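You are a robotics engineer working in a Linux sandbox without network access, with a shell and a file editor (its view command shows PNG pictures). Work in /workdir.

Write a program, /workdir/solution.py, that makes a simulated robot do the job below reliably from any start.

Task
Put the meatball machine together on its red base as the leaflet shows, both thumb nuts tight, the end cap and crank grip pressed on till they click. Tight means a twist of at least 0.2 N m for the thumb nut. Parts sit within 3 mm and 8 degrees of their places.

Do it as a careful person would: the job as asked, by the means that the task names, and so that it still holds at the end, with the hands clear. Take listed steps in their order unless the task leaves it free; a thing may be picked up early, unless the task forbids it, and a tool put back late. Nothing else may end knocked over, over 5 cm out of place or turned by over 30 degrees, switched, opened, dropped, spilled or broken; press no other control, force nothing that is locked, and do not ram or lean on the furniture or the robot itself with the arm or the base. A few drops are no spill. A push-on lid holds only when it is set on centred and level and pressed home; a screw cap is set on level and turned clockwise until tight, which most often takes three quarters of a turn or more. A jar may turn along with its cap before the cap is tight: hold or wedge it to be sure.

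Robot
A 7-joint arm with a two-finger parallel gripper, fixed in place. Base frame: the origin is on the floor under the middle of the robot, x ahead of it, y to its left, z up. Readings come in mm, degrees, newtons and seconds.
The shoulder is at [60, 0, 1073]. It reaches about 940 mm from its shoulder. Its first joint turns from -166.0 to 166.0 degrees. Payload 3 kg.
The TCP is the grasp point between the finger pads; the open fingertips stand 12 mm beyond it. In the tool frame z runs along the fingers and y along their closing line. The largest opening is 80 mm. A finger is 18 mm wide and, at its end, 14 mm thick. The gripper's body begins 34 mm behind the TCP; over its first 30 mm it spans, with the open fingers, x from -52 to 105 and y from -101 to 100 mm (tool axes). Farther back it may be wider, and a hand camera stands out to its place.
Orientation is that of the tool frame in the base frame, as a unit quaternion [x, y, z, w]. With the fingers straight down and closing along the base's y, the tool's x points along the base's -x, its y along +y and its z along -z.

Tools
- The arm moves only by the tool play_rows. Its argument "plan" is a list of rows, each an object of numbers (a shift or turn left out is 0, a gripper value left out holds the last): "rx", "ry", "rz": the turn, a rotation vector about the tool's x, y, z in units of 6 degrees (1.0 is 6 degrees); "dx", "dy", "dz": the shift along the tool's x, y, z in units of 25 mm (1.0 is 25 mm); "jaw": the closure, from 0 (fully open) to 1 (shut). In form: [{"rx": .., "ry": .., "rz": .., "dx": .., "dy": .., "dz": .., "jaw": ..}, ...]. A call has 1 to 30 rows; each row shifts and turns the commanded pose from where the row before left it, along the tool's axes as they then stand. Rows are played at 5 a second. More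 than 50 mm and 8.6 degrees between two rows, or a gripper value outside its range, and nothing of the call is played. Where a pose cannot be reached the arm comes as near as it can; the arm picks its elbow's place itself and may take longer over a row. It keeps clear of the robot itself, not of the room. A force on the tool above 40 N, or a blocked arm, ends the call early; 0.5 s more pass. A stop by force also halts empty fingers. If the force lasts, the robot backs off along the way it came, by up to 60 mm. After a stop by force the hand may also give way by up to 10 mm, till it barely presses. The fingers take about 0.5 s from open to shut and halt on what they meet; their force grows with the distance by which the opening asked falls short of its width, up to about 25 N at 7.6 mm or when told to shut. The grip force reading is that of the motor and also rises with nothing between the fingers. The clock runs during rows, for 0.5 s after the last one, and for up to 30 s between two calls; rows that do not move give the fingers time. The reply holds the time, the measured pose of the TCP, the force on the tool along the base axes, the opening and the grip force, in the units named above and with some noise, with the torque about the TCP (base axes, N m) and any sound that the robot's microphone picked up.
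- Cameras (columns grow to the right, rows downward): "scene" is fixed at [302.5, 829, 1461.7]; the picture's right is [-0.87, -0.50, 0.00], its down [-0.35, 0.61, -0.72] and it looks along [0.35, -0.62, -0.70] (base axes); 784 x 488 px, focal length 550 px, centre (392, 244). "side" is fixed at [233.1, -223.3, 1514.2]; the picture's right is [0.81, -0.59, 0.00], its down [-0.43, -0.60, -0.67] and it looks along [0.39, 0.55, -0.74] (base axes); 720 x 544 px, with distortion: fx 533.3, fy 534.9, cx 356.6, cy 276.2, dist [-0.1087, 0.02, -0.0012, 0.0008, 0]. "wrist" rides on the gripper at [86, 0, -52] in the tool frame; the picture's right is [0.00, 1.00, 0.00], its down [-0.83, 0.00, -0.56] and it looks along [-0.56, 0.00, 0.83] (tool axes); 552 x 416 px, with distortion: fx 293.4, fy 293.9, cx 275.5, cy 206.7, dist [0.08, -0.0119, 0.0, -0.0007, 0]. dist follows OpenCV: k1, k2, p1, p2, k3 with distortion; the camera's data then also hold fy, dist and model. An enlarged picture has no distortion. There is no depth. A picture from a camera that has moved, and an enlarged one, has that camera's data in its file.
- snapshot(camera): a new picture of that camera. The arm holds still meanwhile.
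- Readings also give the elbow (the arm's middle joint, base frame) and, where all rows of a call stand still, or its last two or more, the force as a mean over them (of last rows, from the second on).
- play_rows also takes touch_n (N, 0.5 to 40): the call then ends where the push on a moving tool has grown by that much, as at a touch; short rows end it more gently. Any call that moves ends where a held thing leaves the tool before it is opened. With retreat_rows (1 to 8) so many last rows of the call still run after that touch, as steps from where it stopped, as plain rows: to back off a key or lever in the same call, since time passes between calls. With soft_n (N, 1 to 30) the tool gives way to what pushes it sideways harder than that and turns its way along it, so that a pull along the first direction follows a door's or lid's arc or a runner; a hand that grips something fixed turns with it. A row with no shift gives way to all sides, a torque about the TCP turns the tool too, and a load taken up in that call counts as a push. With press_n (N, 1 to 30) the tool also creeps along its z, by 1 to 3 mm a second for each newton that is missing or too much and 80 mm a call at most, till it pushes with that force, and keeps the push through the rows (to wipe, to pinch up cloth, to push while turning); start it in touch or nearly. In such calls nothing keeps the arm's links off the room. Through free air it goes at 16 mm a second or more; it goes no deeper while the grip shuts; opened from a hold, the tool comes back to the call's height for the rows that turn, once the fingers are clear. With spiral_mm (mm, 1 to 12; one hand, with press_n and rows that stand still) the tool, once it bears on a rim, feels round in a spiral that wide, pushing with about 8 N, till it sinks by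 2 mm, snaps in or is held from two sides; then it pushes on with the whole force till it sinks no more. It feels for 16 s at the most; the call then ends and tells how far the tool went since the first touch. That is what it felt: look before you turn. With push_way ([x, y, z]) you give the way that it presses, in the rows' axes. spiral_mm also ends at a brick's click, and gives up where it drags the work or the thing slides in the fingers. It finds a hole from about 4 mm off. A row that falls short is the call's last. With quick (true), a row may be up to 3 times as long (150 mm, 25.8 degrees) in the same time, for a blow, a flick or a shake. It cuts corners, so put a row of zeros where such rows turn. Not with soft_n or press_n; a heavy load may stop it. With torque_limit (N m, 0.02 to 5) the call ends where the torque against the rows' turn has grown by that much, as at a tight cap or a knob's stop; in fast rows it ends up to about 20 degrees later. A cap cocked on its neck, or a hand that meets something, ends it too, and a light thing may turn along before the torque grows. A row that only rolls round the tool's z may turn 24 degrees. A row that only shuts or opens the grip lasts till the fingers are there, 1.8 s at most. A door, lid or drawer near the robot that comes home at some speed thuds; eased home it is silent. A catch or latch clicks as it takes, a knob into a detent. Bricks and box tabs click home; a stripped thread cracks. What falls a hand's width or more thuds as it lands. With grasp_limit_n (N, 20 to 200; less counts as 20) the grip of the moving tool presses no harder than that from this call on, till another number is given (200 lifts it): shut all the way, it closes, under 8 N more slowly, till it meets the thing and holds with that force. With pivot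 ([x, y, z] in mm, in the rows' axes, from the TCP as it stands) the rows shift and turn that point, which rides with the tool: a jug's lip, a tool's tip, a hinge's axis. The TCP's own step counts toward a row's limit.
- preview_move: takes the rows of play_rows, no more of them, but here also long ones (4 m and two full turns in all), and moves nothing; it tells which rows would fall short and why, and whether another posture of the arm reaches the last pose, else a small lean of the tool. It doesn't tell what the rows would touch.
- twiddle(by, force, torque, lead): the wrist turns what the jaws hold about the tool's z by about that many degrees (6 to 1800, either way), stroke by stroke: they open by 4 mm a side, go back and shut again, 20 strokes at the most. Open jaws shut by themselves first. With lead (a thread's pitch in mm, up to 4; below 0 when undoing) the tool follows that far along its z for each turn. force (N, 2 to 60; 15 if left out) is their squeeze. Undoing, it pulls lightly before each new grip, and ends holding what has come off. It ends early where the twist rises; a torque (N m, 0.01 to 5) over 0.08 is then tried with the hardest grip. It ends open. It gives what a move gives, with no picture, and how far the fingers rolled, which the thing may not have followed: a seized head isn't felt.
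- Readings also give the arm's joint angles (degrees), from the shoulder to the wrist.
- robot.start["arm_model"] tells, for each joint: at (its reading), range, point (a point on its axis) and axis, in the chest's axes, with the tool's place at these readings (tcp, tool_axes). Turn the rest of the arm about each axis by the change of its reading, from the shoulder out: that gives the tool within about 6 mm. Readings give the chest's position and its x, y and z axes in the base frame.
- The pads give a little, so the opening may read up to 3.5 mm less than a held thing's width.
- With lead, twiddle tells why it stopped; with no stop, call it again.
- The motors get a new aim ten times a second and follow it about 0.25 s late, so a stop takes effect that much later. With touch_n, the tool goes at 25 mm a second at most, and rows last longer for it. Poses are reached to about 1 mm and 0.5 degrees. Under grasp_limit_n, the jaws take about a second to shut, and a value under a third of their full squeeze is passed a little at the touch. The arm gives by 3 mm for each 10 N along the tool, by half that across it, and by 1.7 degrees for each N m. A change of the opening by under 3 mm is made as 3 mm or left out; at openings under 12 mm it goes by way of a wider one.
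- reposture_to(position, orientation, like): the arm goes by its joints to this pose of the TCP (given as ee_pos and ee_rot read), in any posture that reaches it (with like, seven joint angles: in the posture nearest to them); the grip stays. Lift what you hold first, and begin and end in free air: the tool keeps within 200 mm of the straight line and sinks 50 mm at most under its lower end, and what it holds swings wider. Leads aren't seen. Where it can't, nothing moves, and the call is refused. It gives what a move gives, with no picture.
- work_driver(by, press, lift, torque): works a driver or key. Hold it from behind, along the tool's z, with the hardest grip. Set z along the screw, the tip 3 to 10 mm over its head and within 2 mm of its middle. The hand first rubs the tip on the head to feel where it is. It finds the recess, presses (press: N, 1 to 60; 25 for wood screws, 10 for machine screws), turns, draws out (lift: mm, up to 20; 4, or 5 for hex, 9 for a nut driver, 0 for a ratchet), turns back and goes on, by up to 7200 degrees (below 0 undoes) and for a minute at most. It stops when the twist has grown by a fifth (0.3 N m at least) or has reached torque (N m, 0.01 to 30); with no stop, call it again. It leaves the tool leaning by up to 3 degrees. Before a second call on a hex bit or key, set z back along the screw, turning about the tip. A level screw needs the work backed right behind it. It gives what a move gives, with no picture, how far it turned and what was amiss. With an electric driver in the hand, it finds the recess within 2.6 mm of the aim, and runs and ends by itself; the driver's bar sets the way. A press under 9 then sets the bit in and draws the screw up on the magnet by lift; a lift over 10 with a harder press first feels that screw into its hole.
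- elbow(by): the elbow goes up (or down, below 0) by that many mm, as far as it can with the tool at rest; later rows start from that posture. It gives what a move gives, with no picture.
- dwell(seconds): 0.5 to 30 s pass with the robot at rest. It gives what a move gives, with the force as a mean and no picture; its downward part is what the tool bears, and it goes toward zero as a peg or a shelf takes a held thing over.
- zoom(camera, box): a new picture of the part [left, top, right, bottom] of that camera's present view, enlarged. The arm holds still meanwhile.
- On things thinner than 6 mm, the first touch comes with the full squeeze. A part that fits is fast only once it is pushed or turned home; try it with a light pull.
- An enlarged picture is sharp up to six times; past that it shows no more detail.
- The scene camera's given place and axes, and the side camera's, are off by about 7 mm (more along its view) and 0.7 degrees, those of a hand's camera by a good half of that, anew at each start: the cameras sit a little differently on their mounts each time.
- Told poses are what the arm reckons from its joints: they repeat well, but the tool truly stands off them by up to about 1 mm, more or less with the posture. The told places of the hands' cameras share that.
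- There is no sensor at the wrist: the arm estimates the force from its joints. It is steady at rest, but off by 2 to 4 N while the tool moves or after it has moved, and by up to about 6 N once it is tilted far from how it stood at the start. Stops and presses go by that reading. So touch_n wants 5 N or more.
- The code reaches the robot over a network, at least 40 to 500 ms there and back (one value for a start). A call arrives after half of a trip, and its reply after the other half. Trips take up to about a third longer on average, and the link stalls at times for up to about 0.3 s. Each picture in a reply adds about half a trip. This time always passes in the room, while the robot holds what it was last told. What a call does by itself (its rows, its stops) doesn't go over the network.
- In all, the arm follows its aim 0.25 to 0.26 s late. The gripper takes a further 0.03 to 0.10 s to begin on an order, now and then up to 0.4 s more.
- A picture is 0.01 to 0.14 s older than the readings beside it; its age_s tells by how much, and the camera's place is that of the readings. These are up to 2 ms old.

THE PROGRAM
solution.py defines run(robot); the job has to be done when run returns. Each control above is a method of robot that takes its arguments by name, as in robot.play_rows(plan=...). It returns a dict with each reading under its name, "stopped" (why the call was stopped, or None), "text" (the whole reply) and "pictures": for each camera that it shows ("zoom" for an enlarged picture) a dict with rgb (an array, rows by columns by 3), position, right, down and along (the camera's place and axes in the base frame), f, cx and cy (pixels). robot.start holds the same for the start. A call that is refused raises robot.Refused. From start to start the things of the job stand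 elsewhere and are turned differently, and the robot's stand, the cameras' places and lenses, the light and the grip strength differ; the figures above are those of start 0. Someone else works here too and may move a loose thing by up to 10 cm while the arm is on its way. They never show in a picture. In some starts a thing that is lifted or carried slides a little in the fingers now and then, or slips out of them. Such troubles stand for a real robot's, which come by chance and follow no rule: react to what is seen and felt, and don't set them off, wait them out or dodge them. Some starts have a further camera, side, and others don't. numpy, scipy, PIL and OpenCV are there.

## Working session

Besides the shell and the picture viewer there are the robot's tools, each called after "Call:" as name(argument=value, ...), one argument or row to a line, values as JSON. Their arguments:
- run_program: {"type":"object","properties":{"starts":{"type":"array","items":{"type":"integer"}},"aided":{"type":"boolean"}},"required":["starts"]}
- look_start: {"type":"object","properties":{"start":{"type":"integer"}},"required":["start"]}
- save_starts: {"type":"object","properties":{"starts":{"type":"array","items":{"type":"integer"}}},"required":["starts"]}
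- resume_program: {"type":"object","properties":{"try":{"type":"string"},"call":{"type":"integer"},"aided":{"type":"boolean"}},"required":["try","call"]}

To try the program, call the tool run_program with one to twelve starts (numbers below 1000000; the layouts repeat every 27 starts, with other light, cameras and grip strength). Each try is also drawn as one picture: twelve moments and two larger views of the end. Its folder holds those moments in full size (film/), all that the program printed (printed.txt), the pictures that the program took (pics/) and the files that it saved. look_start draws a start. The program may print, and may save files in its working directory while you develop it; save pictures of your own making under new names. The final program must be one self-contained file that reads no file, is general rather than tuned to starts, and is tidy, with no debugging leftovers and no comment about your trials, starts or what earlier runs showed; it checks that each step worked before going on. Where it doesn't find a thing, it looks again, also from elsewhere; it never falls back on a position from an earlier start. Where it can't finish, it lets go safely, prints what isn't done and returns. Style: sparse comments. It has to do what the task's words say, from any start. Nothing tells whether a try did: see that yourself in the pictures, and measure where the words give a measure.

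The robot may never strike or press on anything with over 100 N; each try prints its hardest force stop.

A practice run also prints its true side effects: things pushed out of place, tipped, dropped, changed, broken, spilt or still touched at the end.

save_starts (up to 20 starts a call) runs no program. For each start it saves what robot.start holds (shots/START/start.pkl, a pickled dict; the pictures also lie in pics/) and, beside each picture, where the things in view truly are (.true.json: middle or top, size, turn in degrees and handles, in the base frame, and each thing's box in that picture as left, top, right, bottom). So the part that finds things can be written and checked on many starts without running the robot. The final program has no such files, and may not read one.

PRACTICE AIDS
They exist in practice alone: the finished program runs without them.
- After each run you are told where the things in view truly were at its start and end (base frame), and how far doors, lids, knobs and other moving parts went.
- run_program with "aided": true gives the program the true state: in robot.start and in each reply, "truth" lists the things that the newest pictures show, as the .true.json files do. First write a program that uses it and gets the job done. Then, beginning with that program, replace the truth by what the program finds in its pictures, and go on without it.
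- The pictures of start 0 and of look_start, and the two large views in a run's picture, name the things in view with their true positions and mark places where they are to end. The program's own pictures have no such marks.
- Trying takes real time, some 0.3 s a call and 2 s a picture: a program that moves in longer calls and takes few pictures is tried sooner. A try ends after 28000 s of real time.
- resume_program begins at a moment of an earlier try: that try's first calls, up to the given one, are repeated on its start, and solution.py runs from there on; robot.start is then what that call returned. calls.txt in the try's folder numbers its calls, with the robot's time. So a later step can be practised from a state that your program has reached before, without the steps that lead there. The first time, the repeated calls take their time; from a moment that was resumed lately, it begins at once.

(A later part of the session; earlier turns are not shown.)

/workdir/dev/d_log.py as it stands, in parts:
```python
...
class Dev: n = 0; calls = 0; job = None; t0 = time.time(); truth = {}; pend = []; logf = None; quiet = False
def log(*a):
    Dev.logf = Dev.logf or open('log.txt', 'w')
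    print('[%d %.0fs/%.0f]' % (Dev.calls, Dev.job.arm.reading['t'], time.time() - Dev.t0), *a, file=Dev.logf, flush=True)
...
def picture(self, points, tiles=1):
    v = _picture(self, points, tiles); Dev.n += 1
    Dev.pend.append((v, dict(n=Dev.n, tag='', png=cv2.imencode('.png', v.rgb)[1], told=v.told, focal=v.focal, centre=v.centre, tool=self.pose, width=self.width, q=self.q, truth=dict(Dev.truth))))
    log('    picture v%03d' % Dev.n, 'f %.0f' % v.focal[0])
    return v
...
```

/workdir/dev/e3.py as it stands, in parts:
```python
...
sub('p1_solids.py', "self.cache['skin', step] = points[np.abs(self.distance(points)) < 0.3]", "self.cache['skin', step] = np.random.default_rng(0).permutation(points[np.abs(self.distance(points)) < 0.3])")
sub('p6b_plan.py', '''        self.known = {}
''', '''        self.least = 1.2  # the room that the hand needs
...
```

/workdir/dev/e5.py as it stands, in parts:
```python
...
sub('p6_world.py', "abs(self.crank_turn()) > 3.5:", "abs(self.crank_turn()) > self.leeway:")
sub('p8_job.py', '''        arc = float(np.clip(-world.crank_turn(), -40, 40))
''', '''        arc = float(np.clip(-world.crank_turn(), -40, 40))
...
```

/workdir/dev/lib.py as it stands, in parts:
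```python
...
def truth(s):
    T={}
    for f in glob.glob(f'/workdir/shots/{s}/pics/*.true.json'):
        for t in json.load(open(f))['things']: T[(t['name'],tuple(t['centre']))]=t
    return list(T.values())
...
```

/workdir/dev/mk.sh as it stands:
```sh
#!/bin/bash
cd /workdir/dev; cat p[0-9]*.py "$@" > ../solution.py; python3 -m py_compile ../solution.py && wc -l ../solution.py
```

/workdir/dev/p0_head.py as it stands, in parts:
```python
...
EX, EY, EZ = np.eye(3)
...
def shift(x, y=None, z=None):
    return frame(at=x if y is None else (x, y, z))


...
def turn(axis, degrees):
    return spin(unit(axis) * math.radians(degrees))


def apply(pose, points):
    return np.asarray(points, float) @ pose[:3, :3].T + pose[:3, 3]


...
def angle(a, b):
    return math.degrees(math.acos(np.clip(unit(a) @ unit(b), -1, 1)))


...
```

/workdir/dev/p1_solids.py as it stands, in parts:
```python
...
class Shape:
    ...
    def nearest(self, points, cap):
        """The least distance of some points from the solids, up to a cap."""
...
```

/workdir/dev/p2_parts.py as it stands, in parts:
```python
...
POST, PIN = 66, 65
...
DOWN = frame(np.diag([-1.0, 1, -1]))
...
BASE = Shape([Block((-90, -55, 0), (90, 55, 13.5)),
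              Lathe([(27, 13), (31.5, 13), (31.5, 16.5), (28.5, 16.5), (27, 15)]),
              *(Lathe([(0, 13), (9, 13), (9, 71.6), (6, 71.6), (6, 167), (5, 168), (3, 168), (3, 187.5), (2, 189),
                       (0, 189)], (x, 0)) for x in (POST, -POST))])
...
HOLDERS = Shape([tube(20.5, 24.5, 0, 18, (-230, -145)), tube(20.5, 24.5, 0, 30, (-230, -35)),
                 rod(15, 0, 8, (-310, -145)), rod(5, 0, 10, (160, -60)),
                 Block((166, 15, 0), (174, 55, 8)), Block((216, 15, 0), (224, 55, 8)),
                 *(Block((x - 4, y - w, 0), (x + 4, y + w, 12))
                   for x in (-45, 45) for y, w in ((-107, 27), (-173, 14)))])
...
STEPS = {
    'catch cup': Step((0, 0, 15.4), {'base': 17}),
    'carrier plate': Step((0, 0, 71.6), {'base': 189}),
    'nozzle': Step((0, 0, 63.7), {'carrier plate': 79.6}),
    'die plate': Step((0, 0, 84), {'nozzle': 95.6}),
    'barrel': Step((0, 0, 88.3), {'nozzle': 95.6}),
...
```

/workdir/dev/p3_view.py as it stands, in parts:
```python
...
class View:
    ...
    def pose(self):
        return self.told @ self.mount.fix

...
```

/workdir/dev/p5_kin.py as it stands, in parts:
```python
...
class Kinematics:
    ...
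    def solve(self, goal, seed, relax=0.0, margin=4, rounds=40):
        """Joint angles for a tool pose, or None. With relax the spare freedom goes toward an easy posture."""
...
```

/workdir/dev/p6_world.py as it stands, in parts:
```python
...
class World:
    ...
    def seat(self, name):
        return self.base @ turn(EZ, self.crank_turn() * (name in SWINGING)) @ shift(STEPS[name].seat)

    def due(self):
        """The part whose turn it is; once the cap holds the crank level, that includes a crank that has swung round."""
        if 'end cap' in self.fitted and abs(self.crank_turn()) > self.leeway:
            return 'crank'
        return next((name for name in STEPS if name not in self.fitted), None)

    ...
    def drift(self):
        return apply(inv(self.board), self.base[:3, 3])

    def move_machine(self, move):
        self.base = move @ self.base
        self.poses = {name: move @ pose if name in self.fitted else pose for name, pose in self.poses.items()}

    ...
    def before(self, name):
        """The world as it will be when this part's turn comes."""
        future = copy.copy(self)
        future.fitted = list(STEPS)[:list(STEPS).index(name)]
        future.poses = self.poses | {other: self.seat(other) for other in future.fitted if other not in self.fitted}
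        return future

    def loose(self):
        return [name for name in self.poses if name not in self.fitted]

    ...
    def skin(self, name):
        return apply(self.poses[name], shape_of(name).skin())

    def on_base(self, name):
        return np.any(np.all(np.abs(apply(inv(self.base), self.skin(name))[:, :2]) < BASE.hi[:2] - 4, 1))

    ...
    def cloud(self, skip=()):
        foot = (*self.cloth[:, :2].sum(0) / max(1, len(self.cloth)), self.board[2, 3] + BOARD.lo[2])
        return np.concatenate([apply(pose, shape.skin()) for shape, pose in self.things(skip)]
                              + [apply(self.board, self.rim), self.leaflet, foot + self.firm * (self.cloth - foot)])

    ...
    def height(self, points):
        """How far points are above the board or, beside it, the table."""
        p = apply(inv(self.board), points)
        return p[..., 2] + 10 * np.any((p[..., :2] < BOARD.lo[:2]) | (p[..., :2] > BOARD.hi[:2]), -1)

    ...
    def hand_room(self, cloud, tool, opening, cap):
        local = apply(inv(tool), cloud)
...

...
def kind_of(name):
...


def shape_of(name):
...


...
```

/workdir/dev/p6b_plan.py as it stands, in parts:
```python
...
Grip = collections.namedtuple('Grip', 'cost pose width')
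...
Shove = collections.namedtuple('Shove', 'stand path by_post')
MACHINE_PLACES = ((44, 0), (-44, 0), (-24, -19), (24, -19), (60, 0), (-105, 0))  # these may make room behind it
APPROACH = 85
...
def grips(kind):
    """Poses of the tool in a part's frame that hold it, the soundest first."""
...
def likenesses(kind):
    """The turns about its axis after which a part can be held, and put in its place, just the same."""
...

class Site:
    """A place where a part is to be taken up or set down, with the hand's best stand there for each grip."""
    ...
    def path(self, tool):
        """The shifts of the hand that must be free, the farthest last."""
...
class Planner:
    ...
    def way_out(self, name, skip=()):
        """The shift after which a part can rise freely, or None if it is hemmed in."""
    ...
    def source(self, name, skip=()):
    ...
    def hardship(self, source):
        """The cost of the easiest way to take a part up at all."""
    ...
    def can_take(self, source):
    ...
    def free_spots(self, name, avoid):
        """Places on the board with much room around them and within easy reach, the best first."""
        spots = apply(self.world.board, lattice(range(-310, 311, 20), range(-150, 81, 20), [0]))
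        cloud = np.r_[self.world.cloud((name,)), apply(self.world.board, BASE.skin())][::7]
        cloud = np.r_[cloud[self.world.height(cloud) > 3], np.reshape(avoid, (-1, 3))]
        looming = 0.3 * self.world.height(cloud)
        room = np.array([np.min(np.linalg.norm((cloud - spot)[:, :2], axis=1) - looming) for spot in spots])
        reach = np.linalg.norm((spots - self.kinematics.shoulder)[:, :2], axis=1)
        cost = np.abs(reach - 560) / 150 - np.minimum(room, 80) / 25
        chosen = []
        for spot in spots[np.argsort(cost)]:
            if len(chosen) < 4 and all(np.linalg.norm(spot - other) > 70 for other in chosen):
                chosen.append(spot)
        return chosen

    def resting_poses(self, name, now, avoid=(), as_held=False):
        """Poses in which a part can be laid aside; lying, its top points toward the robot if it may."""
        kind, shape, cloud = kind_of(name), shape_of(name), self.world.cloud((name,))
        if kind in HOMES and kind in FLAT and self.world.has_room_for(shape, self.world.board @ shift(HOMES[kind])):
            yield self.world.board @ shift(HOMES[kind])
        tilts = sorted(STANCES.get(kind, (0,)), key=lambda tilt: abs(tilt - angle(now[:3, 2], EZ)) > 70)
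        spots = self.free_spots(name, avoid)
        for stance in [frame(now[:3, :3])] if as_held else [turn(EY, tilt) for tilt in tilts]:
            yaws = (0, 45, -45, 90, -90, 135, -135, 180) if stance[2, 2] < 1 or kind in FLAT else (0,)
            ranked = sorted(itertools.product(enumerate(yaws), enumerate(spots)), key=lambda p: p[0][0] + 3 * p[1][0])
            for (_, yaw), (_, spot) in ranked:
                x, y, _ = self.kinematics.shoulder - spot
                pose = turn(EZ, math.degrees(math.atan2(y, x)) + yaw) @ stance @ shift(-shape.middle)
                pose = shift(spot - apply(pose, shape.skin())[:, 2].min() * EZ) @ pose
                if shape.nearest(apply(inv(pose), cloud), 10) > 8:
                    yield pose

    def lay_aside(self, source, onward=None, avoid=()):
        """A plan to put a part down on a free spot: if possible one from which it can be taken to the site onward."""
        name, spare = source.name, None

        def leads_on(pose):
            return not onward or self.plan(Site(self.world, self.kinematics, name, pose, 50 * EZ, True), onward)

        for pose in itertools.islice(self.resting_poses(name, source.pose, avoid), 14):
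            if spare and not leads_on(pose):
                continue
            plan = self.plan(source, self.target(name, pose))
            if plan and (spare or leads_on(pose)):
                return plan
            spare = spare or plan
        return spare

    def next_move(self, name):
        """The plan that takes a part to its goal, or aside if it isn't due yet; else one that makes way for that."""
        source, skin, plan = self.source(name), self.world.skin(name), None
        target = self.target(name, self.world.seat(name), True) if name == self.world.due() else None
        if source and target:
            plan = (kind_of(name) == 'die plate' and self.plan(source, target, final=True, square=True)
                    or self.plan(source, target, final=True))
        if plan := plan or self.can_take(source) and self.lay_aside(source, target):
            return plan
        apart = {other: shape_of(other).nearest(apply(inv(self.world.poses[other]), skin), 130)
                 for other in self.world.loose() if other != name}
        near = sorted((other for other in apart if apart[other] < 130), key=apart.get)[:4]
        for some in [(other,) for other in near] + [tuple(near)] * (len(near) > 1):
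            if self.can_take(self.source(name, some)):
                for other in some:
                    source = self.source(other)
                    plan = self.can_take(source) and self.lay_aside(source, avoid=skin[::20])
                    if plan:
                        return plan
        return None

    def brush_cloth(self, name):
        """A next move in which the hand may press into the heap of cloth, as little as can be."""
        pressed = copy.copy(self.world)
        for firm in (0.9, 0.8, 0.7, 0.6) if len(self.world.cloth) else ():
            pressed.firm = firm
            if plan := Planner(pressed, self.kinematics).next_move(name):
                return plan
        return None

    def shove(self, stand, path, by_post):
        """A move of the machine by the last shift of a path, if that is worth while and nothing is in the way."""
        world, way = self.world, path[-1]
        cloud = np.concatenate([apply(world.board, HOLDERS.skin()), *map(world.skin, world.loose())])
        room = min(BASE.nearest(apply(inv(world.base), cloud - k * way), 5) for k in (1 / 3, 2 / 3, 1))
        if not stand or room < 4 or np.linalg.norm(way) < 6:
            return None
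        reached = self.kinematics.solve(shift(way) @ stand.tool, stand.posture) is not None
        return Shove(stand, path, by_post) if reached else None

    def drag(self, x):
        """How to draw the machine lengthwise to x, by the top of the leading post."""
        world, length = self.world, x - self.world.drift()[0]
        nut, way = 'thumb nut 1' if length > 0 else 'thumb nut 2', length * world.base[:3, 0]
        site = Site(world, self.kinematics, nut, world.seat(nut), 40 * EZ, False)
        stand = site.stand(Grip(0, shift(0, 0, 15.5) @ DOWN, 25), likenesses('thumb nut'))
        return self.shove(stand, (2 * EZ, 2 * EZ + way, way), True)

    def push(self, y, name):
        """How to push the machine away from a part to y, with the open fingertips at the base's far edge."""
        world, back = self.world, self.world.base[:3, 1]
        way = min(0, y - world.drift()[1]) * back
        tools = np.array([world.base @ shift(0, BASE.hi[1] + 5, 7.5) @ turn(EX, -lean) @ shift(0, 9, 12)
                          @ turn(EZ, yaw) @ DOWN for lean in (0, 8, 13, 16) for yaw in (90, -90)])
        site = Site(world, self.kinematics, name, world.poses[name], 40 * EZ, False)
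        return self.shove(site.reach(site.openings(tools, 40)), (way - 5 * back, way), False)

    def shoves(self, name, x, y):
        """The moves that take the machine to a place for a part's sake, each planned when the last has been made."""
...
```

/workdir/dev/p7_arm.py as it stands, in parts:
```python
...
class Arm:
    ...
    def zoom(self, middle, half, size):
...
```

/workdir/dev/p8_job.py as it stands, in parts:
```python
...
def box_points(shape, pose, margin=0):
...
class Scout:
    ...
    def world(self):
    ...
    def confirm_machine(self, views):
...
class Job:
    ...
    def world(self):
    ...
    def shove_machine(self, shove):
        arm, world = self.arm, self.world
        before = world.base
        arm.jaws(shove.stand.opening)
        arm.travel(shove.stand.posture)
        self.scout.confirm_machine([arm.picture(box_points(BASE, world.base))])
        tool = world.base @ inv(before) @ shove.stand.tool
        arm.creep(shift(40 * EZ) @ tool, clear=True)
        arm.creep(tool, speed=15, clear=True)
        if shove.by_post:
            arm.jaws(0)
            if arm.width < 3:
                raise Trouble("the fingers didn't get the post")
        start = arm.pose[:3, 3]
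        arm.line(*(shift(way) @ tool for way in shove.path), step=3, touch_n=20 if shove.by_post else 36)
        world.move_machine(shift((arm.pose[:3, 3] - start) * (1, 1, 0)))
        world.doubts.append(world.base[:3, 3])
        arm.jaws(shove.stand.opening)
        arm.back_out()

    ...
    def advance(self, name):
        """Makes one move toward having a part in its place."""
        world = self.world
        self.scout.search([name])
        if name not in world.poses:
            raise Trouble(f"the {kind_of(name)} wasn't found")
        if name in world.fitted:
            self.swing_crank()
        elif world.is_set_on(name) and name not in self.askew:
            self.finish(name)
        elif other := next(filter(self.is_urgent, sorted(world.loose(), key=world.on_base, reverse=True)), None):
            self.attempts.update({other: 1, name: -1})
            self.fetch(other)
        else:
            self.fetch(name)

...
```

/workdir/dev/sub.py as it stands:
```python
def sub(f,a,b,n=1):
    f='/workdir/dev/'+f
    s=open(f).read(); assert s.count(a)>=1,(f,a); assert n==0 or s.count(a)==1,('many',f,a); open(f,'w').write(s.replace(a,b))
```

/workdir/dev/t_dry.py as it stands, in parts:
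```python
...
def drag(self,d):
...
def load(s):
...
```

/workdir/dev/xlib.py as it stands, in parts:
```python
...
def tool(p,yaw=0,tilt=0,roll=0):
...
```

```bash
cd /workdir/dev; export OMP_NUM_THREADS=1 OPENBLAS_NUM_THREADS=1; cat > t_b26.py <<'EOF'
from t_dry import *
job=load(26); w=job.world; K=job.arm.kinematics
P=Planner(w,K)
for place in MACHINE_PLACES+((30,0),(20,0),(0,-19),(-20,0),(-30,0)):
    after = Planner(copy.copy(w), K); n=[]
    for shove in after.shoves('bearing bush', *place):
        after.world.move_machine(shift(shove.path[-1])); n.append(shove.by_post)
    print(place,n,after.world.drift().round(),[round(after.hardship(after.source(x)),1) for x in ('bearing bush','crank grip','carrier plate')],flush=True)
# as it went
w.poses['bearing bush']=shift(506,337,750)
w.move_machine(shift(451,550,w.base[2,3])@turn(EZ,-35)@inv(w.base))
w.poses['carrier plate']=shift(358,511,761.5)@turn(EZ,-41)
w.poses['catch cup']=w.seat('catch cup'); w.fitted=['catch cup']
P=Planner(w,K)
print('way',P.way_out('carrier plate'), P.hardship(P.source('carrier plate')), 'on base',w.on_base('carrier plate'))
for sk in [('bridge bar',),('feed spindle',),('bridge bar','feed spindle'),tuple(n for n in w.loose() if n!='carrier plate')]:
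    print(sk,P.way_out('carrier plate',sk),P.hardship(P.source('carrier plate',sk)))
print('back',P.drag(0) is not None)
EOF
timeout 300 python3 t_b26.py; python3 - <<'EOF'
import cv2,glob,numpy as np,os
fs=sorted(glob.glob('/workdir/runs/041_start26/pics/*zoom.png'))
def f(n): return [x for x in fs if int(os.path.basename(x).split('_')[0])==n][0]
print([os.path.basename(x)[:3] for x in fs][60:130])
EOF
```

```text
(44, 0) [True] [44.  0.  0.] [np.float64(4.7), inf, np.float64(1.6)]
(-44, 0) [] [0. 0. 0.] [inf, np.float64(7.3), np.float64(1.6)]
(-24, -19) [True] [-24.  -0.   0.] [inf, np.float64(5.2), np.float64(1.6)]
(24, -19) [True] [24.  0. -0.] [np.float64(5.3), inf, np.float64(1.6)]
(60, 0) [True] [60. -0.  0.] [np.float64(4.9), inf, np.float64(1.6)]
(-105, 0) [] [0. 0. 0.] [inf, np.float64(7.3), np.float64(1.6)]
(30, 0) [True] [30.  0.  0.] [np.float64(4.8), inf, np.float64(1.6)]
(20, 0) [True] [20.  0.  0.] [np.float64(5.3), inf, np.float64(1.6)]
(0, -19) [] [0. 0. 0.] [inf, np.float64(7.3), np.float64(1.6)]
(-20, 0) [True] [-20.   0.  -0.] [inf, np.float64(6.4), np.float64(1.6)]
(-30, 0) [True] [-30.   0.   0.] [inf, np.float64(4.6), np.float64(1.6)]
way [ 0.  0. 50.] 4.801483635199822 on base False
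('bridge bar',) [ 0.  0. 50.] 4.458659708841169
('feed spindle',) [ 0.  0. 50.] 4.801483635199822
('bridge bar', 'feed spindle') [ 0.  0. 50.] 4.458659708841169
('hopper', 'die plate', 'nozzle', 'barrel', 'bearing bush', 'thumb nut 1', 'thumb nut 2', 'end cap', 'crank grip', 'crank', 'feed spindle', 'bridge bar') [ 0.  0. 50.] 4.458659708841169
back False
['106', '108', '109', '110', '111', '114', '115', '116', '117', '119', '120', '121', '122', '125', '126', '127', '128', '130', '131', '132', '134', '136', '137', '138', '139', '141', '142', '143', '144', '147', '148', '149', '150', '152', '153', '154', '155', '160', '162', '169', '174', '180', '185', '186', '187', '188', '190', '191', '192', '193', '195', '196', '197', '199', '201', '202', '203', '204', '208', '209', '210', '211', '213', '214', '215', '216', '218', '219', '220', '221']
```

```bash
cd /workdir/dev; export OMP_NUM_THREADS=1 OPENBLAS_NUM_THREADS=1; cat > t_b26.py <<'EOF'
import t_dry
from t_dry import *
t_dry.RNG=None
job=load(26); w=job.world; K=job.arm.kinematics
w.poses['bearing bush']=shift(506,337,750)
w.move_machine(shift(451,550,w.base[2,3])@turn(EZ,-35)@inv(w.base))
w.poses['carrier plate']=shift(358,511,761.5)@turn(EZ,-41)
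w.poses['catch cup']=w.seat('catch cup'); w.fitted=['catch cup']
for dx,dy,dt in [(0,0,0),(1,1,0),(2,2,0),(-1,-1,0),(0,0,-2),(0,0,2)]:
    w.poses['carrier plate']=shift(358+dx,511+dy,761.5)@turn(EZ,-41+dt)
    P=Planner(w,K); s=P.source('carrier plate'); pl=P.next_move('carrier plate')
    print(dx,dy,dt,P.way_out('carrier plate'),round(P.hardship(s),1),pl and (pl.name,pl.final,round(pl.cost,1),pl.grip.width), BASE.nearest(apply(inv(w.base),w.skin('carrier plate')),20),flush=True)
EOF
timeout 300 python3 t_b26.py; ls /workdir/runs/041_start26/film; python3 - <<'EOF'
import cv2,glob,numpy as np,os
fs=sorted(glob.glob('/workdir/runs/041_start26/pics/*zoom.png')); print(len(fs),[os.path.basename(x)[:3] for x in fs][128:170])
EOF
```

```text
0 0 0 [ 0.  0. 50.] 4.8 ('bridge bar', False, np.float64(3.9), 28) -0.5115618130070771
1 1 0 [ 0.  0. 50.] 4.5 ('bridge bar', False, np.float64(3.4), 28) -1.6904317684297894
2 2 0 [ 0.  0. 50.] 4.5 ('bridge bar', False, np.float64(3.0), 28) -2.1887964613106305
-1 -1 0 [ 0.  0. 50.] 5.0 ('bridge bar', False, np.float64(4.4), 28) 0.783762657786724
0 0 -2 [ 0.  0. 50.] 5.0 ('bridge bar', False, np.float64(3.9), 28) -1.6116373858958752
0 0 2 [ 0.  0. 50.] 4.8 ('bridge bar', False, np.float64(3.8), 28) 0.8520837841239344
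00_0s.png
01_26s.png
02_63s.png
03_113s.png
04_144s.png
05_219s.png
06_314s.png
07_433s.png
08_535s.png
09_666s.png
10_919s.png
11_1003s.png
230 ['220', '221', '223', '224', '225', '226', '231', '234', '239', '243', '249', '255', '261', '263', '268', '272', '278', '283', '286', '291', '295', '301', '304', '306', '311', '313', '319', '322', '324', '329', '333', '338', '341', '343', '349', '351', '356', '359', '361', '367', '369', '374']
```

```bash
cd /workdir/dev; export OMP_NUM_THREADS=1 OPENBLAS_NUM_THREADS=1; python3 - <<'EOF'
from sub import sub
sub('p6b_plan.py',"MACHINE_PLACES = ((44, 0), (-44, 0), (-24, -19), (24, -19), (60, 0), (-105, 0))  # these may make room behind it",
"""# Places for the machine that may make room behind it.
MACHINE_PLACES = ((28, 0), (-28, 0), (44, 0), (-44, 0), (-24, -19), (24, -19), (60, 0), (-105, 0))""")
s=open('p6b_plan.py').read()
a=s.index("    def next_move"); b=s.index("    def brush_cloth")
s=s[:a]+'''    def own_move(self, name, skip=()):
        """The plan that takes a part to its goal; failing that, or if it isn't due yet, aside."""
        source, plan = self.source(name, skip), None
        target = self.target(name, self.world.seat(name), True) if name == self.world.due() else None
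        if source and target:
            plan = (kind_of(name) == 'die plate' and self.plan(source, target, final=True, square=True)
                    or self.plan(source, target, final=True))
        return plan or self.can_take(source) and self.lay_aside(source, target)

    def next_move(self, name):
        """A part's own move, or else one that takes a neighbour out of its way."""
        if plan := self.own_move(name):
            return plan
        skin = self.world.skin(name)
        apart = {other: shape_of(other).nearest(apply(inv(self.world.poses[other]), skin), 130)
                 for other in self.world.loose() if other != name}
        near = sorted((other for other in apart if apart[other] < 130), key=apart.get)[:4]
        for some in [(other,) for other in near] + [tuple(near)] * (len(near) > 1):
            if self.can_take(self.source(name, some)) and self.own_move(name, some):
                for other in some:
                    source = self.source(other)
                    plan = self.can_take(source) and self.lay_aside(source, avoid=skin[::20])
                    if plan:
                        return plan
        return None

'''+s[b:]
open('p6b_plan.py','w').write(s)
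sub('p6b_plan.py',"""        cloud = np.r_[cloud[self.world.height(cloud) > 3], np.reshape(avoid, (-1, 3))]
""","""        cloud = np.r_[cloud[self.world.height(cloud) > 3], np.reshape(avoid, (-1, 3)) + 300 * EZ]
""")
sub('p6b_plan.py',"""        room = min(BASE.nearest(apply(inv(world.base), cloud - k * way), 5) for k in (1 / 3, 2 / 3, 1))
        if not stand or room < 4 or np.linalg.norm(way) < 6:
""","""        now, *later = (BASE.nearest(apply(inv(world.base), cloud - k / 3 * way), 5) for k in range(4))
        if not stand or min(later) < now - 1 or np.linalg.norm(way) < 6:
""")
sub('p6b_plan.py',"return self.shove(stand, (2 * EZ, 2 * EZ + way, way), True)","return self.shove(stand, (10 * EZ, 10 * EZ + way, way), True)")
sub('p6b_plan.py','"""How to draw the machine lengthwise to x, by the top of the leading post."""','"""How to draw the machine lengthwise to x, lifted by the leading post so that its far end trails."""')
sub('p8_job.py',"step=3, touch_n=20 if shove.by_post else 36)","step=3, touch_n=36)")
sub('p8_job.py',"""        elif other := next(filter(self.is_urgent, sorted(world.loose(), key=world.on_base, reverse=True)), None):
""","""        elif urgent := list(filter(self.is_urgent, world.loose())):
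            planner = self.planner
            other = min(urgent, key=lambda part: (not world.on_base(part), planner.hardship(planner.source(part))))
""")
EOF
cat > d_drag2.py <<'EOF'
def adv(self, name):
    for x in (44, 0, -28, 10):
        sh = self.planner.drag(x)
        log('PLAN', x, sh is not None)
        if sh:
            self.shove_machine(sh); self.world.doubts = []
            self.scout.confirm_machine([self.arm.picture(box_points(BASE, self.world.base))])
            log('TRUE', [(t['centre'], t['yaw']) for t in Dev.truth.get('machine base', [])])
    self.attempts.update({n: 99 for n in STEPS})
Job.advance = adv
EOF
./mk.sh; python3 unused.py; ./mk.sh d_log.py d_drag2.py; (timeout 560 python3 t_dry.py 26 1 23 > /tmp/d1.txt 2>&1 &)
```

```text
2448 ../solution.py
0 lines over 120
2591 ../solution.py
```

Call:
resume_program(
  try="036_start23",
  call=92,
  aided=true,
)

```text
start 23: the program ran to its end; ended at 197 s after 44 calls; force stops 0; side effects: none; picture: runs/043_start23/film.png
truly, at the start (base frame, mm): catch cup middle [181.0, 594.0, 767.0], turned 133.0 degrees; carrier plate middle [289.0, 515.0, 766.0], turned -45.0 degrees; nozzle middle [105.0, 805.0, 766.0], turned 123.0 degrees; die plate middle [31.0, 735.0, 764.0], turned -79.0 degrees; barrel middle [214.0, 699.0, 776.0], turned 70.0 degrees; feed spindle middle [352.0, 642.0, 781.0], turned 95.0 degrees; hopper middle [289.0, 783.0, 765.0], turned 161.0 degrees; bridge bar middle [242.0, 468.0, 766.0], turned -45.0 degrees; bearing bush middle [488.0, 685.0, 752.0], turned -39.0 degrees; crank middle [552.0, 528.0, 767.0], turned -122.0 degrees; thumb nut middle [352.0, 406.0, 757.0], turned 67.0 degrees; thumb nut middle [496.0, 577.0, 757.0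], turned -122.0 degrees; end cap middle [453.0, 264.0, 758.0], turned -54.0 degrees; crank grip middle [488.0, 331.0, 761.0], turned 100.0 degrees; machine base middle [364.0, 590.0, 844.0], turned -45.0 degrees; blue work board middle [339.0, 566.0, 760.0], turned -45.0 degrees
truly, at the end (base frame, mm): catch cup middle [181.0, 594.0, 767.0], turned 133.0 degrees; carrier plate middle [289.0, 515.0, 766.0], turned -45.0 degrees; nozzle middle [105.0, 805.0, 766.0], turned 123.0 degrees; die plate middle [31.0, 735.0, 764.0], turned -79.0 degrees; barrel middle [214.0, 699.0, 776.0], turned 70.0 degrees; feed spindle middle [591.0, 378.0, 765.0], turned 96.0 degrees; hopper middle [289.0, 783.0, 765.0], turned 161.0 degrees; bridge bar middle [242.0, 468.0, 766.0], turned -45.0 degrees; bearing bush middle [488.0, 685.0, 752.0], turned -39.0 degrees; crank middle [552.0, 528.0, 767.0], turned -122.0 degrees; thumb nut middle [352.0, 406.0, 757.0], turned 67.0 degrees; thumb nut middle [496.0, 577.0, 757.0], turned -122.0 degrees; end cap middle [453.0, 264.0, 758.0], turned -54.0 degrees; crank grip middle [488.0, 331.0, 761.0], turned 100.0 degrees; machine base middle [358.0, 588.0, 844.0], turned -52.0 degrees; blue work board middle [339.0, 566.0, 760.0], turned -45.0 degrees
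Stopped: the catch cup couldn't be fitted.
Not fitted: catch cup, carrier plate, nozzle, die plate, barrel, feed spindle, hopper, bridge bar, bearing bush, thumb nut 1, thumb nut 2, crank, end cap, crank grip.
fitted 0 robot 197 s, real 213 s
```

```bash
cd /workdir/runs/042_start23; cut -c1-170 log.txt | grep  "PLAN\|TRUE\|DRAGGED\|sight\|touch_n': 36\|TROUBLE\|CRASH" | head -48; cat /tmp/d1.txt
```

```text
bash: cd: /workdir/runs/042_start23: No such file or directory
cut: log.txt: No such file or directory
```

```bash
cd /workdir/runs/043_start23; cut -c1-170 log.txt | grep  "PLAN\|TRUE\|DRAGGED\|sight\|touch_n': 36\|TROUBLE\|CRASH" | head -48; cat /tmp/d1.txt
```

```text
[92 130s/134] PLAN 44 True
[96 138s/139]   sight True 0.56/2355 moved [ 0.  -0.   0.1] total [ 0.  -0.   0.1] 0.0
[99 145s/155]     play_rows 23 {'touch_n': 36} (91.5 0.3 201.5 | 0.0 0.1 yaw -75) F [-0.6  2.3  0.3] Tz 0.02 w 0.0 stopped in row 13: the held thing left the tool 
[101 148s/157]   DRAGGED [25.5 -0.   0.1]
[102 148s/158]   sight True 0.19/2358 0.57/2427 moved [-11.7  -0.8  -0.2] total [13.8 -0.9 -0.1] 0.5
[102 148s/158] TRUE [([374.0, 580.0, 844.0], -45.0)]
[102 148s/158] PLAN 0 True
[106 154s/162]   sight True 0.51/2130 moved [ 0.7 -0.9 -0.1] total [14.5 -1.8 -0.2] 0.3
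[110 162s/174]     play_rows 13 {'touch_n': 36} (-78.5 0.5 198.4 | 0.3 0.2 yaw -165) F [ -0.6 -10.9   8.6] Tz -0.17 w 5.2  
[112 166s/178]   DRAGGED [ 2.5 -1.1 -0.2]
[113 166s/178]   sight True 0.33/2124 0.50/2058 moved [ 1.5 -3.2  0.1] total [ 4.  -4.3 -0.1] -2.7
[113 166s/178] TRUE [([364.0, 586.0, 844.0], -48.0)]
[113 166s/178] PLAN -28 True
[116 168s/180]   sight True 0.51/2121 moved [0.1 0.4 0.2] total [ 4.1 -3.8  0.1] -2.7
[120 177s/194]     play_rows 19 {'touch_n': 36} (-93.9 0.4 200.8 | 0.1 0.1 yaw -165) F [-1.6  2.5 -0.9] Tz -0.02 w 0.0 stopped in row 14: the held thing left the tool 
[122 180s/196]   DRAGGED [-23.7  -2.    0.1]
[123 180s/196]   sight True 0.15/2127 0.32/2106 moved [11.  -1.5  0.3] total [-12.7  -4.    0.4] -5.1
[123 180s/196] TRUE [([351.0, 596.0, 844.0], -52.0)]
[123 180s/196] PLAN 10 True
[127 184s/199]   sight True 0.30/1359 0.35/1386 moved [ 0.7 -2.1  0.1] total [-12.2  -6.2   0.5] -5.7
[131 192s/209]     play_rows 16 {'touch_n': 36} (88.4 0.3 202.0 | -0.3 0.0 yaw -165) F [-0.9  2.6 -2.6] Tz -0.08 w 0.0 stopped in row 12: the held thing left the tool 
[133 195s/211]   DRAGGED [ 9.9 -6.5  0.5]
[134 195s/211]   sight True 0.24/1320 0.38/1218 moved [-8.4 -1.2  0.1] total [ 1.5 -6.9  0.6] -5.8
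[134 195s/211] TRUE [([358.0, 588.0, 844.0], -52.0)]
end cap: no way was found to take the end cap
end cap: no way was found to take the end cap
end cap: no way was found to take the end cap
end cap: no way was found to take the end cap
end cap: no way was found to take the end cap
26 FAIL 411s ASIDE-nkgrip 7.4 DRAG [28. -0.] 0 ASIDE-ngbush 5.0 tchcup 0.7 rplate 2.4 nozzle 1.5 eplate 4.2 barrel 0.8 pindle 10.2 hopper 4.4 dgebar 2.5 ngbush 1.2 ASIDE-nut1 2.3 nut1 1.6 nut2 1.4 crank 5.1 STOP the end cap couldn't be fitted
1 ok 97s DRAG [44. -0.] 0 ASIDE-hopper 1.8 ASIDE-pindle 14.6w51 tchcup 0.8 rplate 2.2 nozzle 3.6 eplate 4.2 barrel 0.6 ASIDE-pindle 4.3 pindle 7.2 DRAG [ 0. -0.] 0 hopper 4.5 dgebar 2.4 ngbush 1.2 nut1 1.4 nut2 1.4 crank 2.5 endcap 1.5 nkgrip 5.1
```

```bash
cd /workdir/dev; export OMP_NUM_THREADS=1 OPENBLAS_NUM_THREADS=1; python3 - <<'EOF'
from sub import sub
s=open('p6b_plan.py').read()
a=s.index("    def shove(self"); b=s.index("    def push(self")
s=s[:a]+'''    def shove(self, stand, path, by_post):
        """A move of the machine by the last shift of a path, if that is worth while and nothing is in the way."""
        world, way = self.world, path[-1]
        if not stand or np.linalg.norm(way) < 6:
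            return None
        cloud = np.concatenate([apply(world.board, HOLDERS.skin()), *map(world.skin, world.loose())])
        now, *later = (BASE.nearest(apply(inv(world.base), cloud - k / 3 * way), 5) for k in range(4))
        room = min(world.hand_room(cloud, shift(k / 3 * way) @ stand.tool, stand.opening, 5) for k in range(4))
        reached = self.kinematics.solve(shift(way) @ stand.tool, stand.posture) is not None
        return Shove(stand, path, by_post) if reached and room > 1.5 and min(later) > now - 1 else None

    def drag(self, x):
        """How to draw the machine lengthwise to x by its leading post, held low if may be so that it doesn't tip."""
        world, length = self.world, x - self.world.drift()[0]
        post, way = world.base @ shift(math.copysign(POST, length), 0, 0), length * world.base[:3, 0]
        site = Site(world, self.kinematics, 'thumb nut 1', post, 40 * EZ, False)
        for height, tilt, rise in ((32, 78, 0), (45, 78, 0), (60, 78, 0), (191, 0, 2)):
            turns = np.array([turn(EZ, yaw) for yaw in (range(-135, -44, 15) if tilt else range(0, 360, 15))])
            stand = site.stand(Grip(0, shift(0, 0, height) @ DOWN @ turn(EY, tilt), 36), turns)
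            if shove := self.shove(stand, (rise * EZ, rise * EZ + way, way), True):
                return shove
        return None

'''+s[b:]
open('p6b_plan.py','w').write(s)
EOF
cat > t_b26.py <<'EOF'
from t_dry import *
for lay in (26,1,23):
    job=load(lay); w=job.world; K=job.arm.kinematics
    if lay==23: w.poses['feed spindle']=Planner(w,K).next_move('feed spindle').goal
    for x in (28,-28,44):
        sh=Planner(w,K).drag(x); print(lay,x,sh and ((inv(w.base)@sh.stand.tool)[:3,3].round(),(inv(w.base)@sh.stand.tool)[:3,2].round(2),round(sh.stand.cost,1),sh.stand.posture.round()))
job=load(26); w=job.world; K=job.arm.kinematics
w2=w.before('end cap'); P=Planner(w2,K); s=P.source('end cap'); print('way',P.way_out('end cap'),P.hardship(s))
for g in grips('end cap'):
    st=s.stand(g,likenesses('end cap'))
    if st: print(round(g.cost,1),g.width,round(st.cost,1),round(angle(g.pose[:3,2],-EZ)),round(angle(st.tool[:3,2],-EZ)),g.pose[:3,3].round(1))
print([t for t in truth(26) if t['name']=='end cap'])
EOF
timeout 300 python3 t_b26.py; cat /tmp/d1.txt | tail -1; ./mk.sh d_log.py d_drag2.py
```

```text
26 28 (array([66.,  0., 60.]), array([-0.69,  0.69, -0.21]), np.float64(4.4), array([ 29.,  41.,  15., 110., 119.,  53.,  21.]))
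26 -28 (array([-66.,  -0., 191.]), array([-0., -0., -1.]), np.float64(0.0), array([63., 35.,  0., 82.,  0., 63., 93.]))
26 44 (array([66.,  0., 60.]), array([-0.69,  0.69, -0.21]), np.float64(4.4), array([ 29.,  41.,  15., 110., 119.,  53.,  21.]))
1 28 (array([66., -0., 60.]), array([-0.69,  0.69, -0.21]), np.float64(4.7), array([ 43.,  36.,  11., 119., 135.,  54.,  14.]))
1 -28 (array([-66.,  -0., 191.]), array([-0., -0., -1.]), np.float64(0.0), array([72., 33.,  0., 84.,  0., 63., 87.]))
1 44 (array([66., -0., 60.]), array([-0.69,  0.69, -0.21]), np.float64(4.7), array([ 43.,  36.,  11., 119., 135.,  54.,  14.]))
23 28 (array([66., -0., 60.]), array([-0.69,  0.69, -0.21]), np.float64(4.6), array([ 36.,  35.,  12., 120., 128.,  55.,  15.]))
23 -28 (array([-66.,  -0., 191.]), array([-0.,  0., -1.]), np.float64(0.1), array([68., 29., -0., 91., -0., 60., 98.]))
23 44 (array([66., -0., 60.]), array([-0.69,  0.69, -0.21]), np.float64(4.6), array([ 36.,  35.,  12., 120., 128.,  55.,  15.]))
way [ 0.  0. 50.] 4.7567312684700305
3.0 18 1.8 170 7 [-1.2  0.   1.2]
3.0 18 1.3 170 7 [2.7 0.  0.5]
3.0 18 2.1 160 17 [1.4 0.  0.2]
3.0 18 2.1 160 17 [-1.4  0.   0.2]
3.0 18 1.8 170 7 [1.2 0.  1.2]
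3.0 18 1.3 170 7 [-2.7  0.   0.5]
3.0 18 1.2 180 3 [0.  0.  1.1]
3.0 18 1.0 180 3 [-4.   0.   1.1]
3.0 18 1.0 180 3 [4.  0.  1.1]
3.0 18 1.5 170 7 [-0.3  0.   0.9]
3.0 18 1.5 170 7 [0.3 0.  0.9]
3.0 18 1.0 180 3 [0.  0.  0.9]
3.1 18 0.7 140 37 [-1.4  0.  -2.4]
3.1 18 1.8 150 27 [-3.5  0.  -0.6]
3.1 18 0.4 150 27 [-0.   0.  -2.6]
3.1 18 1.1 130 47 [-2.8  0.  -2.1]
3.1 18 1.8 150 27 [ 3.5  0.  -0.6]
3.1 18 0.6 150 27 [ 0.   0.  -2.6]
3.2 18 0.0 170 7 [-1.2  0.  -1.4]
3.2 18 0.2 170 7 [-5.2  0.  -0.7]
3.2 18 0.0 170 7 [ 2.7  0.  -2.1]
3.2 18 0.6 160 17 [-2.4  0.  -1.1]
3.2 18 1.7 160 17 [-6.2  0.   0.3]
3.2 18 0.1 160 17 [ 1.4  0.  -2.4]
3.2 18 0.6 160 17 [ 2.4  0.  -1.1]
3.2 18 0.1 160 17 [-1.4  0.  -2.4]
3.2 18 1.7 160 17 [6.2 0.  0.3]
3.2 18 0.0 170 7 [ 1.2  0.  -1.4]
3.2 18 0.0 170 7 [-2.7  0.  -2.1]
3.2 18 0.2 170 7 [ 5.2  0.  -0.7]
3.2 18 0.0 180 3 [ 0.   0.  -1.5]
3.2 18 0.0 180 3 [-4.   0.  -1.5]
3.2 18 0.0 180 3 [ 4.   0.  -1.5]
3.2 18 2.5 130 48 [-5.4  0.  -1.6]
3.4 18 0.6 140 37 [-4.5  0.  -2.5]
3.4 18 0.3 140 37 [-1.4  0.  -5. ]
3.4 18 0.1 150 27 [-3.5  0.  -3.2]
3.4 18 1.0 150 27 [-7.   0.  -1.2]
3.4 18 0.1 150 27 [-0.   0.  -5.2]
3.4 18 0.6 130 47 [-2.8  0.  -4.7]
3.4 18 0.2 150 27 [ 3.5  0.  -3.2]
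3.4 18 0.1 150 27 [ 0.   0.  -5.2]
3.4 18 1.0 150 27 [ 7.   0.  -1.2]
3.5 18 0.0 160 17 [-2.4  0.  -3.7]
3.5 18 0.1 160 17 [-6.2  0.  -2.3]
3.5 18 0.0 160 17 [ 1.4  0.  -5. ]
3.5 18 0.0 160 17 [ 2.4  0.  -3.7]
3.5 18 0.0 160 17 [-1.4  0.  -5. ]
3.5 18 0.1 160 17 [ 6.2  0.  -2.3]
3.5 18 0.0 170 7 [-1.2  0.  -4. ]
3.5 18 0.0 170 7 [-5.2  0.  -3.3]
3.5 18 0.0 170 7 [ 2.7  0.  -4.7]
3.5 18 0.0 170 7 [ 1.2  0.  -4. ]
3.5 18 0.0 170 7 [-2.7  0.  -4.7]
3.5 18 0.0 170 7 [ 5.2  0.  -3.3]
3.5 18 0.0 180 3 [ 0.   0.  -4.1]
3.5 18 0.0 180 3 [-4.   0.  -4.1]
3.5 18 0.0 180 3 [ 4.   0.  -4.1]
[{'name': 'end cap', 'centre': [476.0, 226.0, 748.0], 'size': [18.0, 18.0, 16.0], 'yaw': -179.0, 'tilt': 180, 'foot_top_z': [740.0, 756.0], 'box': [330, 426, 345, 445]}]
1 ok 97s DRAG [44. -0.] 0 ASIDE-hopper 1.8 ASIDE-pindle 14.6w51 tchcup 0.8 rplate 2.2 nozzle 3.6 eplate 4.2 barrel 0.6 ASIDE-pindle 4.3 pindle 7.2 DRAG [ 0. -0.] 0 hopper 4.5 dgebar 2.4 ngbush 1.2 nut1 1.4 nut2 1.4 crank 2.5 endcap 1.5 nkgrip 5.1
2596 ../solution.py
```

```bash
cd /workdir/dev; export OMP_NUM_THREADS=1 OPENBLAS_NUM_THREADS=1; python3 - <<'EOF'
from sub import sub
sub('p6b_plan.py',"key=lambda tilt: abs(tilt - angle(now[:3, 2], EZ)) > 70)","key=lambda tilt: max(70, abs(tilt - angle(now[:3, 2], EZ))))")
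sub('p6b_plan.py',"source.pose, avoid), 14)","source.pose, avoid), 20)")
EOF
sed -i 's/for x in (44, 0, -28, 10)/for x in (44, 10, 40)/' d_drag2.py; ./mk.sh d_log.py d_drag2.py; pkill -f t_dry; (timeout 560 python3 t_dry.py 26 23 > /tmp/d1.txt 2>&1 &)
```

```text
2596 ../solution.py
```

Call:
resume_program(
  try="036_start23",
  call=92,
  aided=true,
)

```text
start 23: the program ran to its end; ended at 244 s after 99 calls; force stops 6, the hardest at 374 N; side effects: none; picture: runs/044_start23/film.png
truly, at the start (base frame, mm): catch cup middle [181.0, 594.0, 767.0], turned 133.0 degrees; carrier plate middle [289.0, 515.0, 766.0], turned -45.0 degrees; nozzle middle [105.0, 805.0, 766.0], turned 123.0 degrees; die plate middle [31.0, 735.0, 764.0], turned -79.0 degrees; barrel middle [214.0, 699.0, 776.0], turned 70.0 degrees; feed spindle middle [352.0, 642.0, 781.0], turned 95.0 degrees; hopper middle [289.0, 783.0, 765.0], turned 161.0 degrees; bridge bar middle [242.0, 468.0, 766.0], turned -45.0 degrees; bearing bush middle [488.0, 685.0, 752.0], turned -39.0 degrees; crank middle [552.0, 528.0, 767.0], turned -122.0 degrees; thumb nut middle [352.0, 406.0, 757.0], turned 67.0 degrees; thumb nut middle [496.0, 577.0, 757.0], turned -122.0 degrees; end cap middle [453.0, 264.0, 758.0], turned -54.0 degrees; crank grip middle [488.0, 331.0, 761.0], turned 100.0 degrees; machine base middle [364.0, 590.0, 844.0], turned -45.0 degrees; blue work board middle [339.0, 566.0, 760.0], turned -45.0 degrees
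truly, at the end (base frame, mm): catch cup middle [182.0, 594.0, 767.0], turned 133.0 degrees; carrier plate middle [283.0, 513.0, 766.0], turned -53.0 degrees; nozzle middle [105.0, 805.0, 766.0], turned 123.0 degrees; die plate middle [32.0, 735.0, 764.0], turned -79.0 degrees; barrel middle [215.0, 699.0, 776.0], turned 70.0 degrees; feed spindle middle [592.0, 378.0, 765.0], turned 96.0 degrees; hopper middle [289.0, 783.0, 765.0], turned 161.0 degrees; bridge bar middle [242.0, 468.0, 766.0], turned -45.0 degrees; bearing bush middle [488.0, 685.0, 752.0], turned -39.0 degrees; crank middle [553.0, 528.0, 767.0], turned -122.0 degrees; thumb nut middle [353.0, 406.0, 757.0], turned 67.0 degrees; thumb nut middle [497.0, 577.0, 757.0], turned -122.0 degrees; end cap middle [453.0, 264.0, 758.0], turned -54.0 degrees; crank grip middle [488.0, 331.0, 761.0], turned 100.0 degrees; machine base middle [362.0, 567.0, 844.0], turned -60.0 degrees; blue work board middle [340.0, 567.0, 760.0], turned -45.0 degrees
catch cup: the machine isn't as it was left
catch cup: the arm didn't get there: the force on the tool passed its limit at 147 N (the readings are from after the stop); the commanded pose is now the measured one
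catch cup: the arm didn't get there: the force on the tool passed its limit at 374 N (the readings are from after the stop); the commanded pose is now the measured one
catch cup: the arm didn't get there: the force on the tool passed its limit at 162 N (the readings are from after the stop); the commanded pose is now the measured one
catch cup: the arm didn't get there: the force on the tool passed its limit at 59 N (the readings are from after the stop); the commanded pose is now the measured one
catch cup: the arm didn't get there: the force on the tool passed its limit at 152 N (the readings are from after the stop); the commanded pose is now the measured one
catch cup: the arm didn't get there: the force on the tool passed its limit at 103 N (the readings are from after the stop); the commanded pose is now the measured one
catch cup: the machine isn't as it was left
catch cup: the machine isn't as it was left
catch cup: the machine isn't as it was left
catch cup: the machine isn't as it was left
catch cup: the machine isn't as it was left
catch cup: the machine isn't as it was left
catch cup: the machine isn't as it was left
catch cup: the machine isn't as it was left
catch cup: the machine isn't as it was left
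catch cup: the machine isn't as it was left
catch cup: the machine isn't as it was left
Stopped: the catch cup couldn't be fitted.
Not fitted: catch cup, carrier plate, nozzle, die plate, barrel, feed spindle, hopper, bridge bar, bearing bush, thumb nut 1, thumb nut 2, crank, end cap, crank grip.
fitted 0 robot 244 s, real 181 s
```

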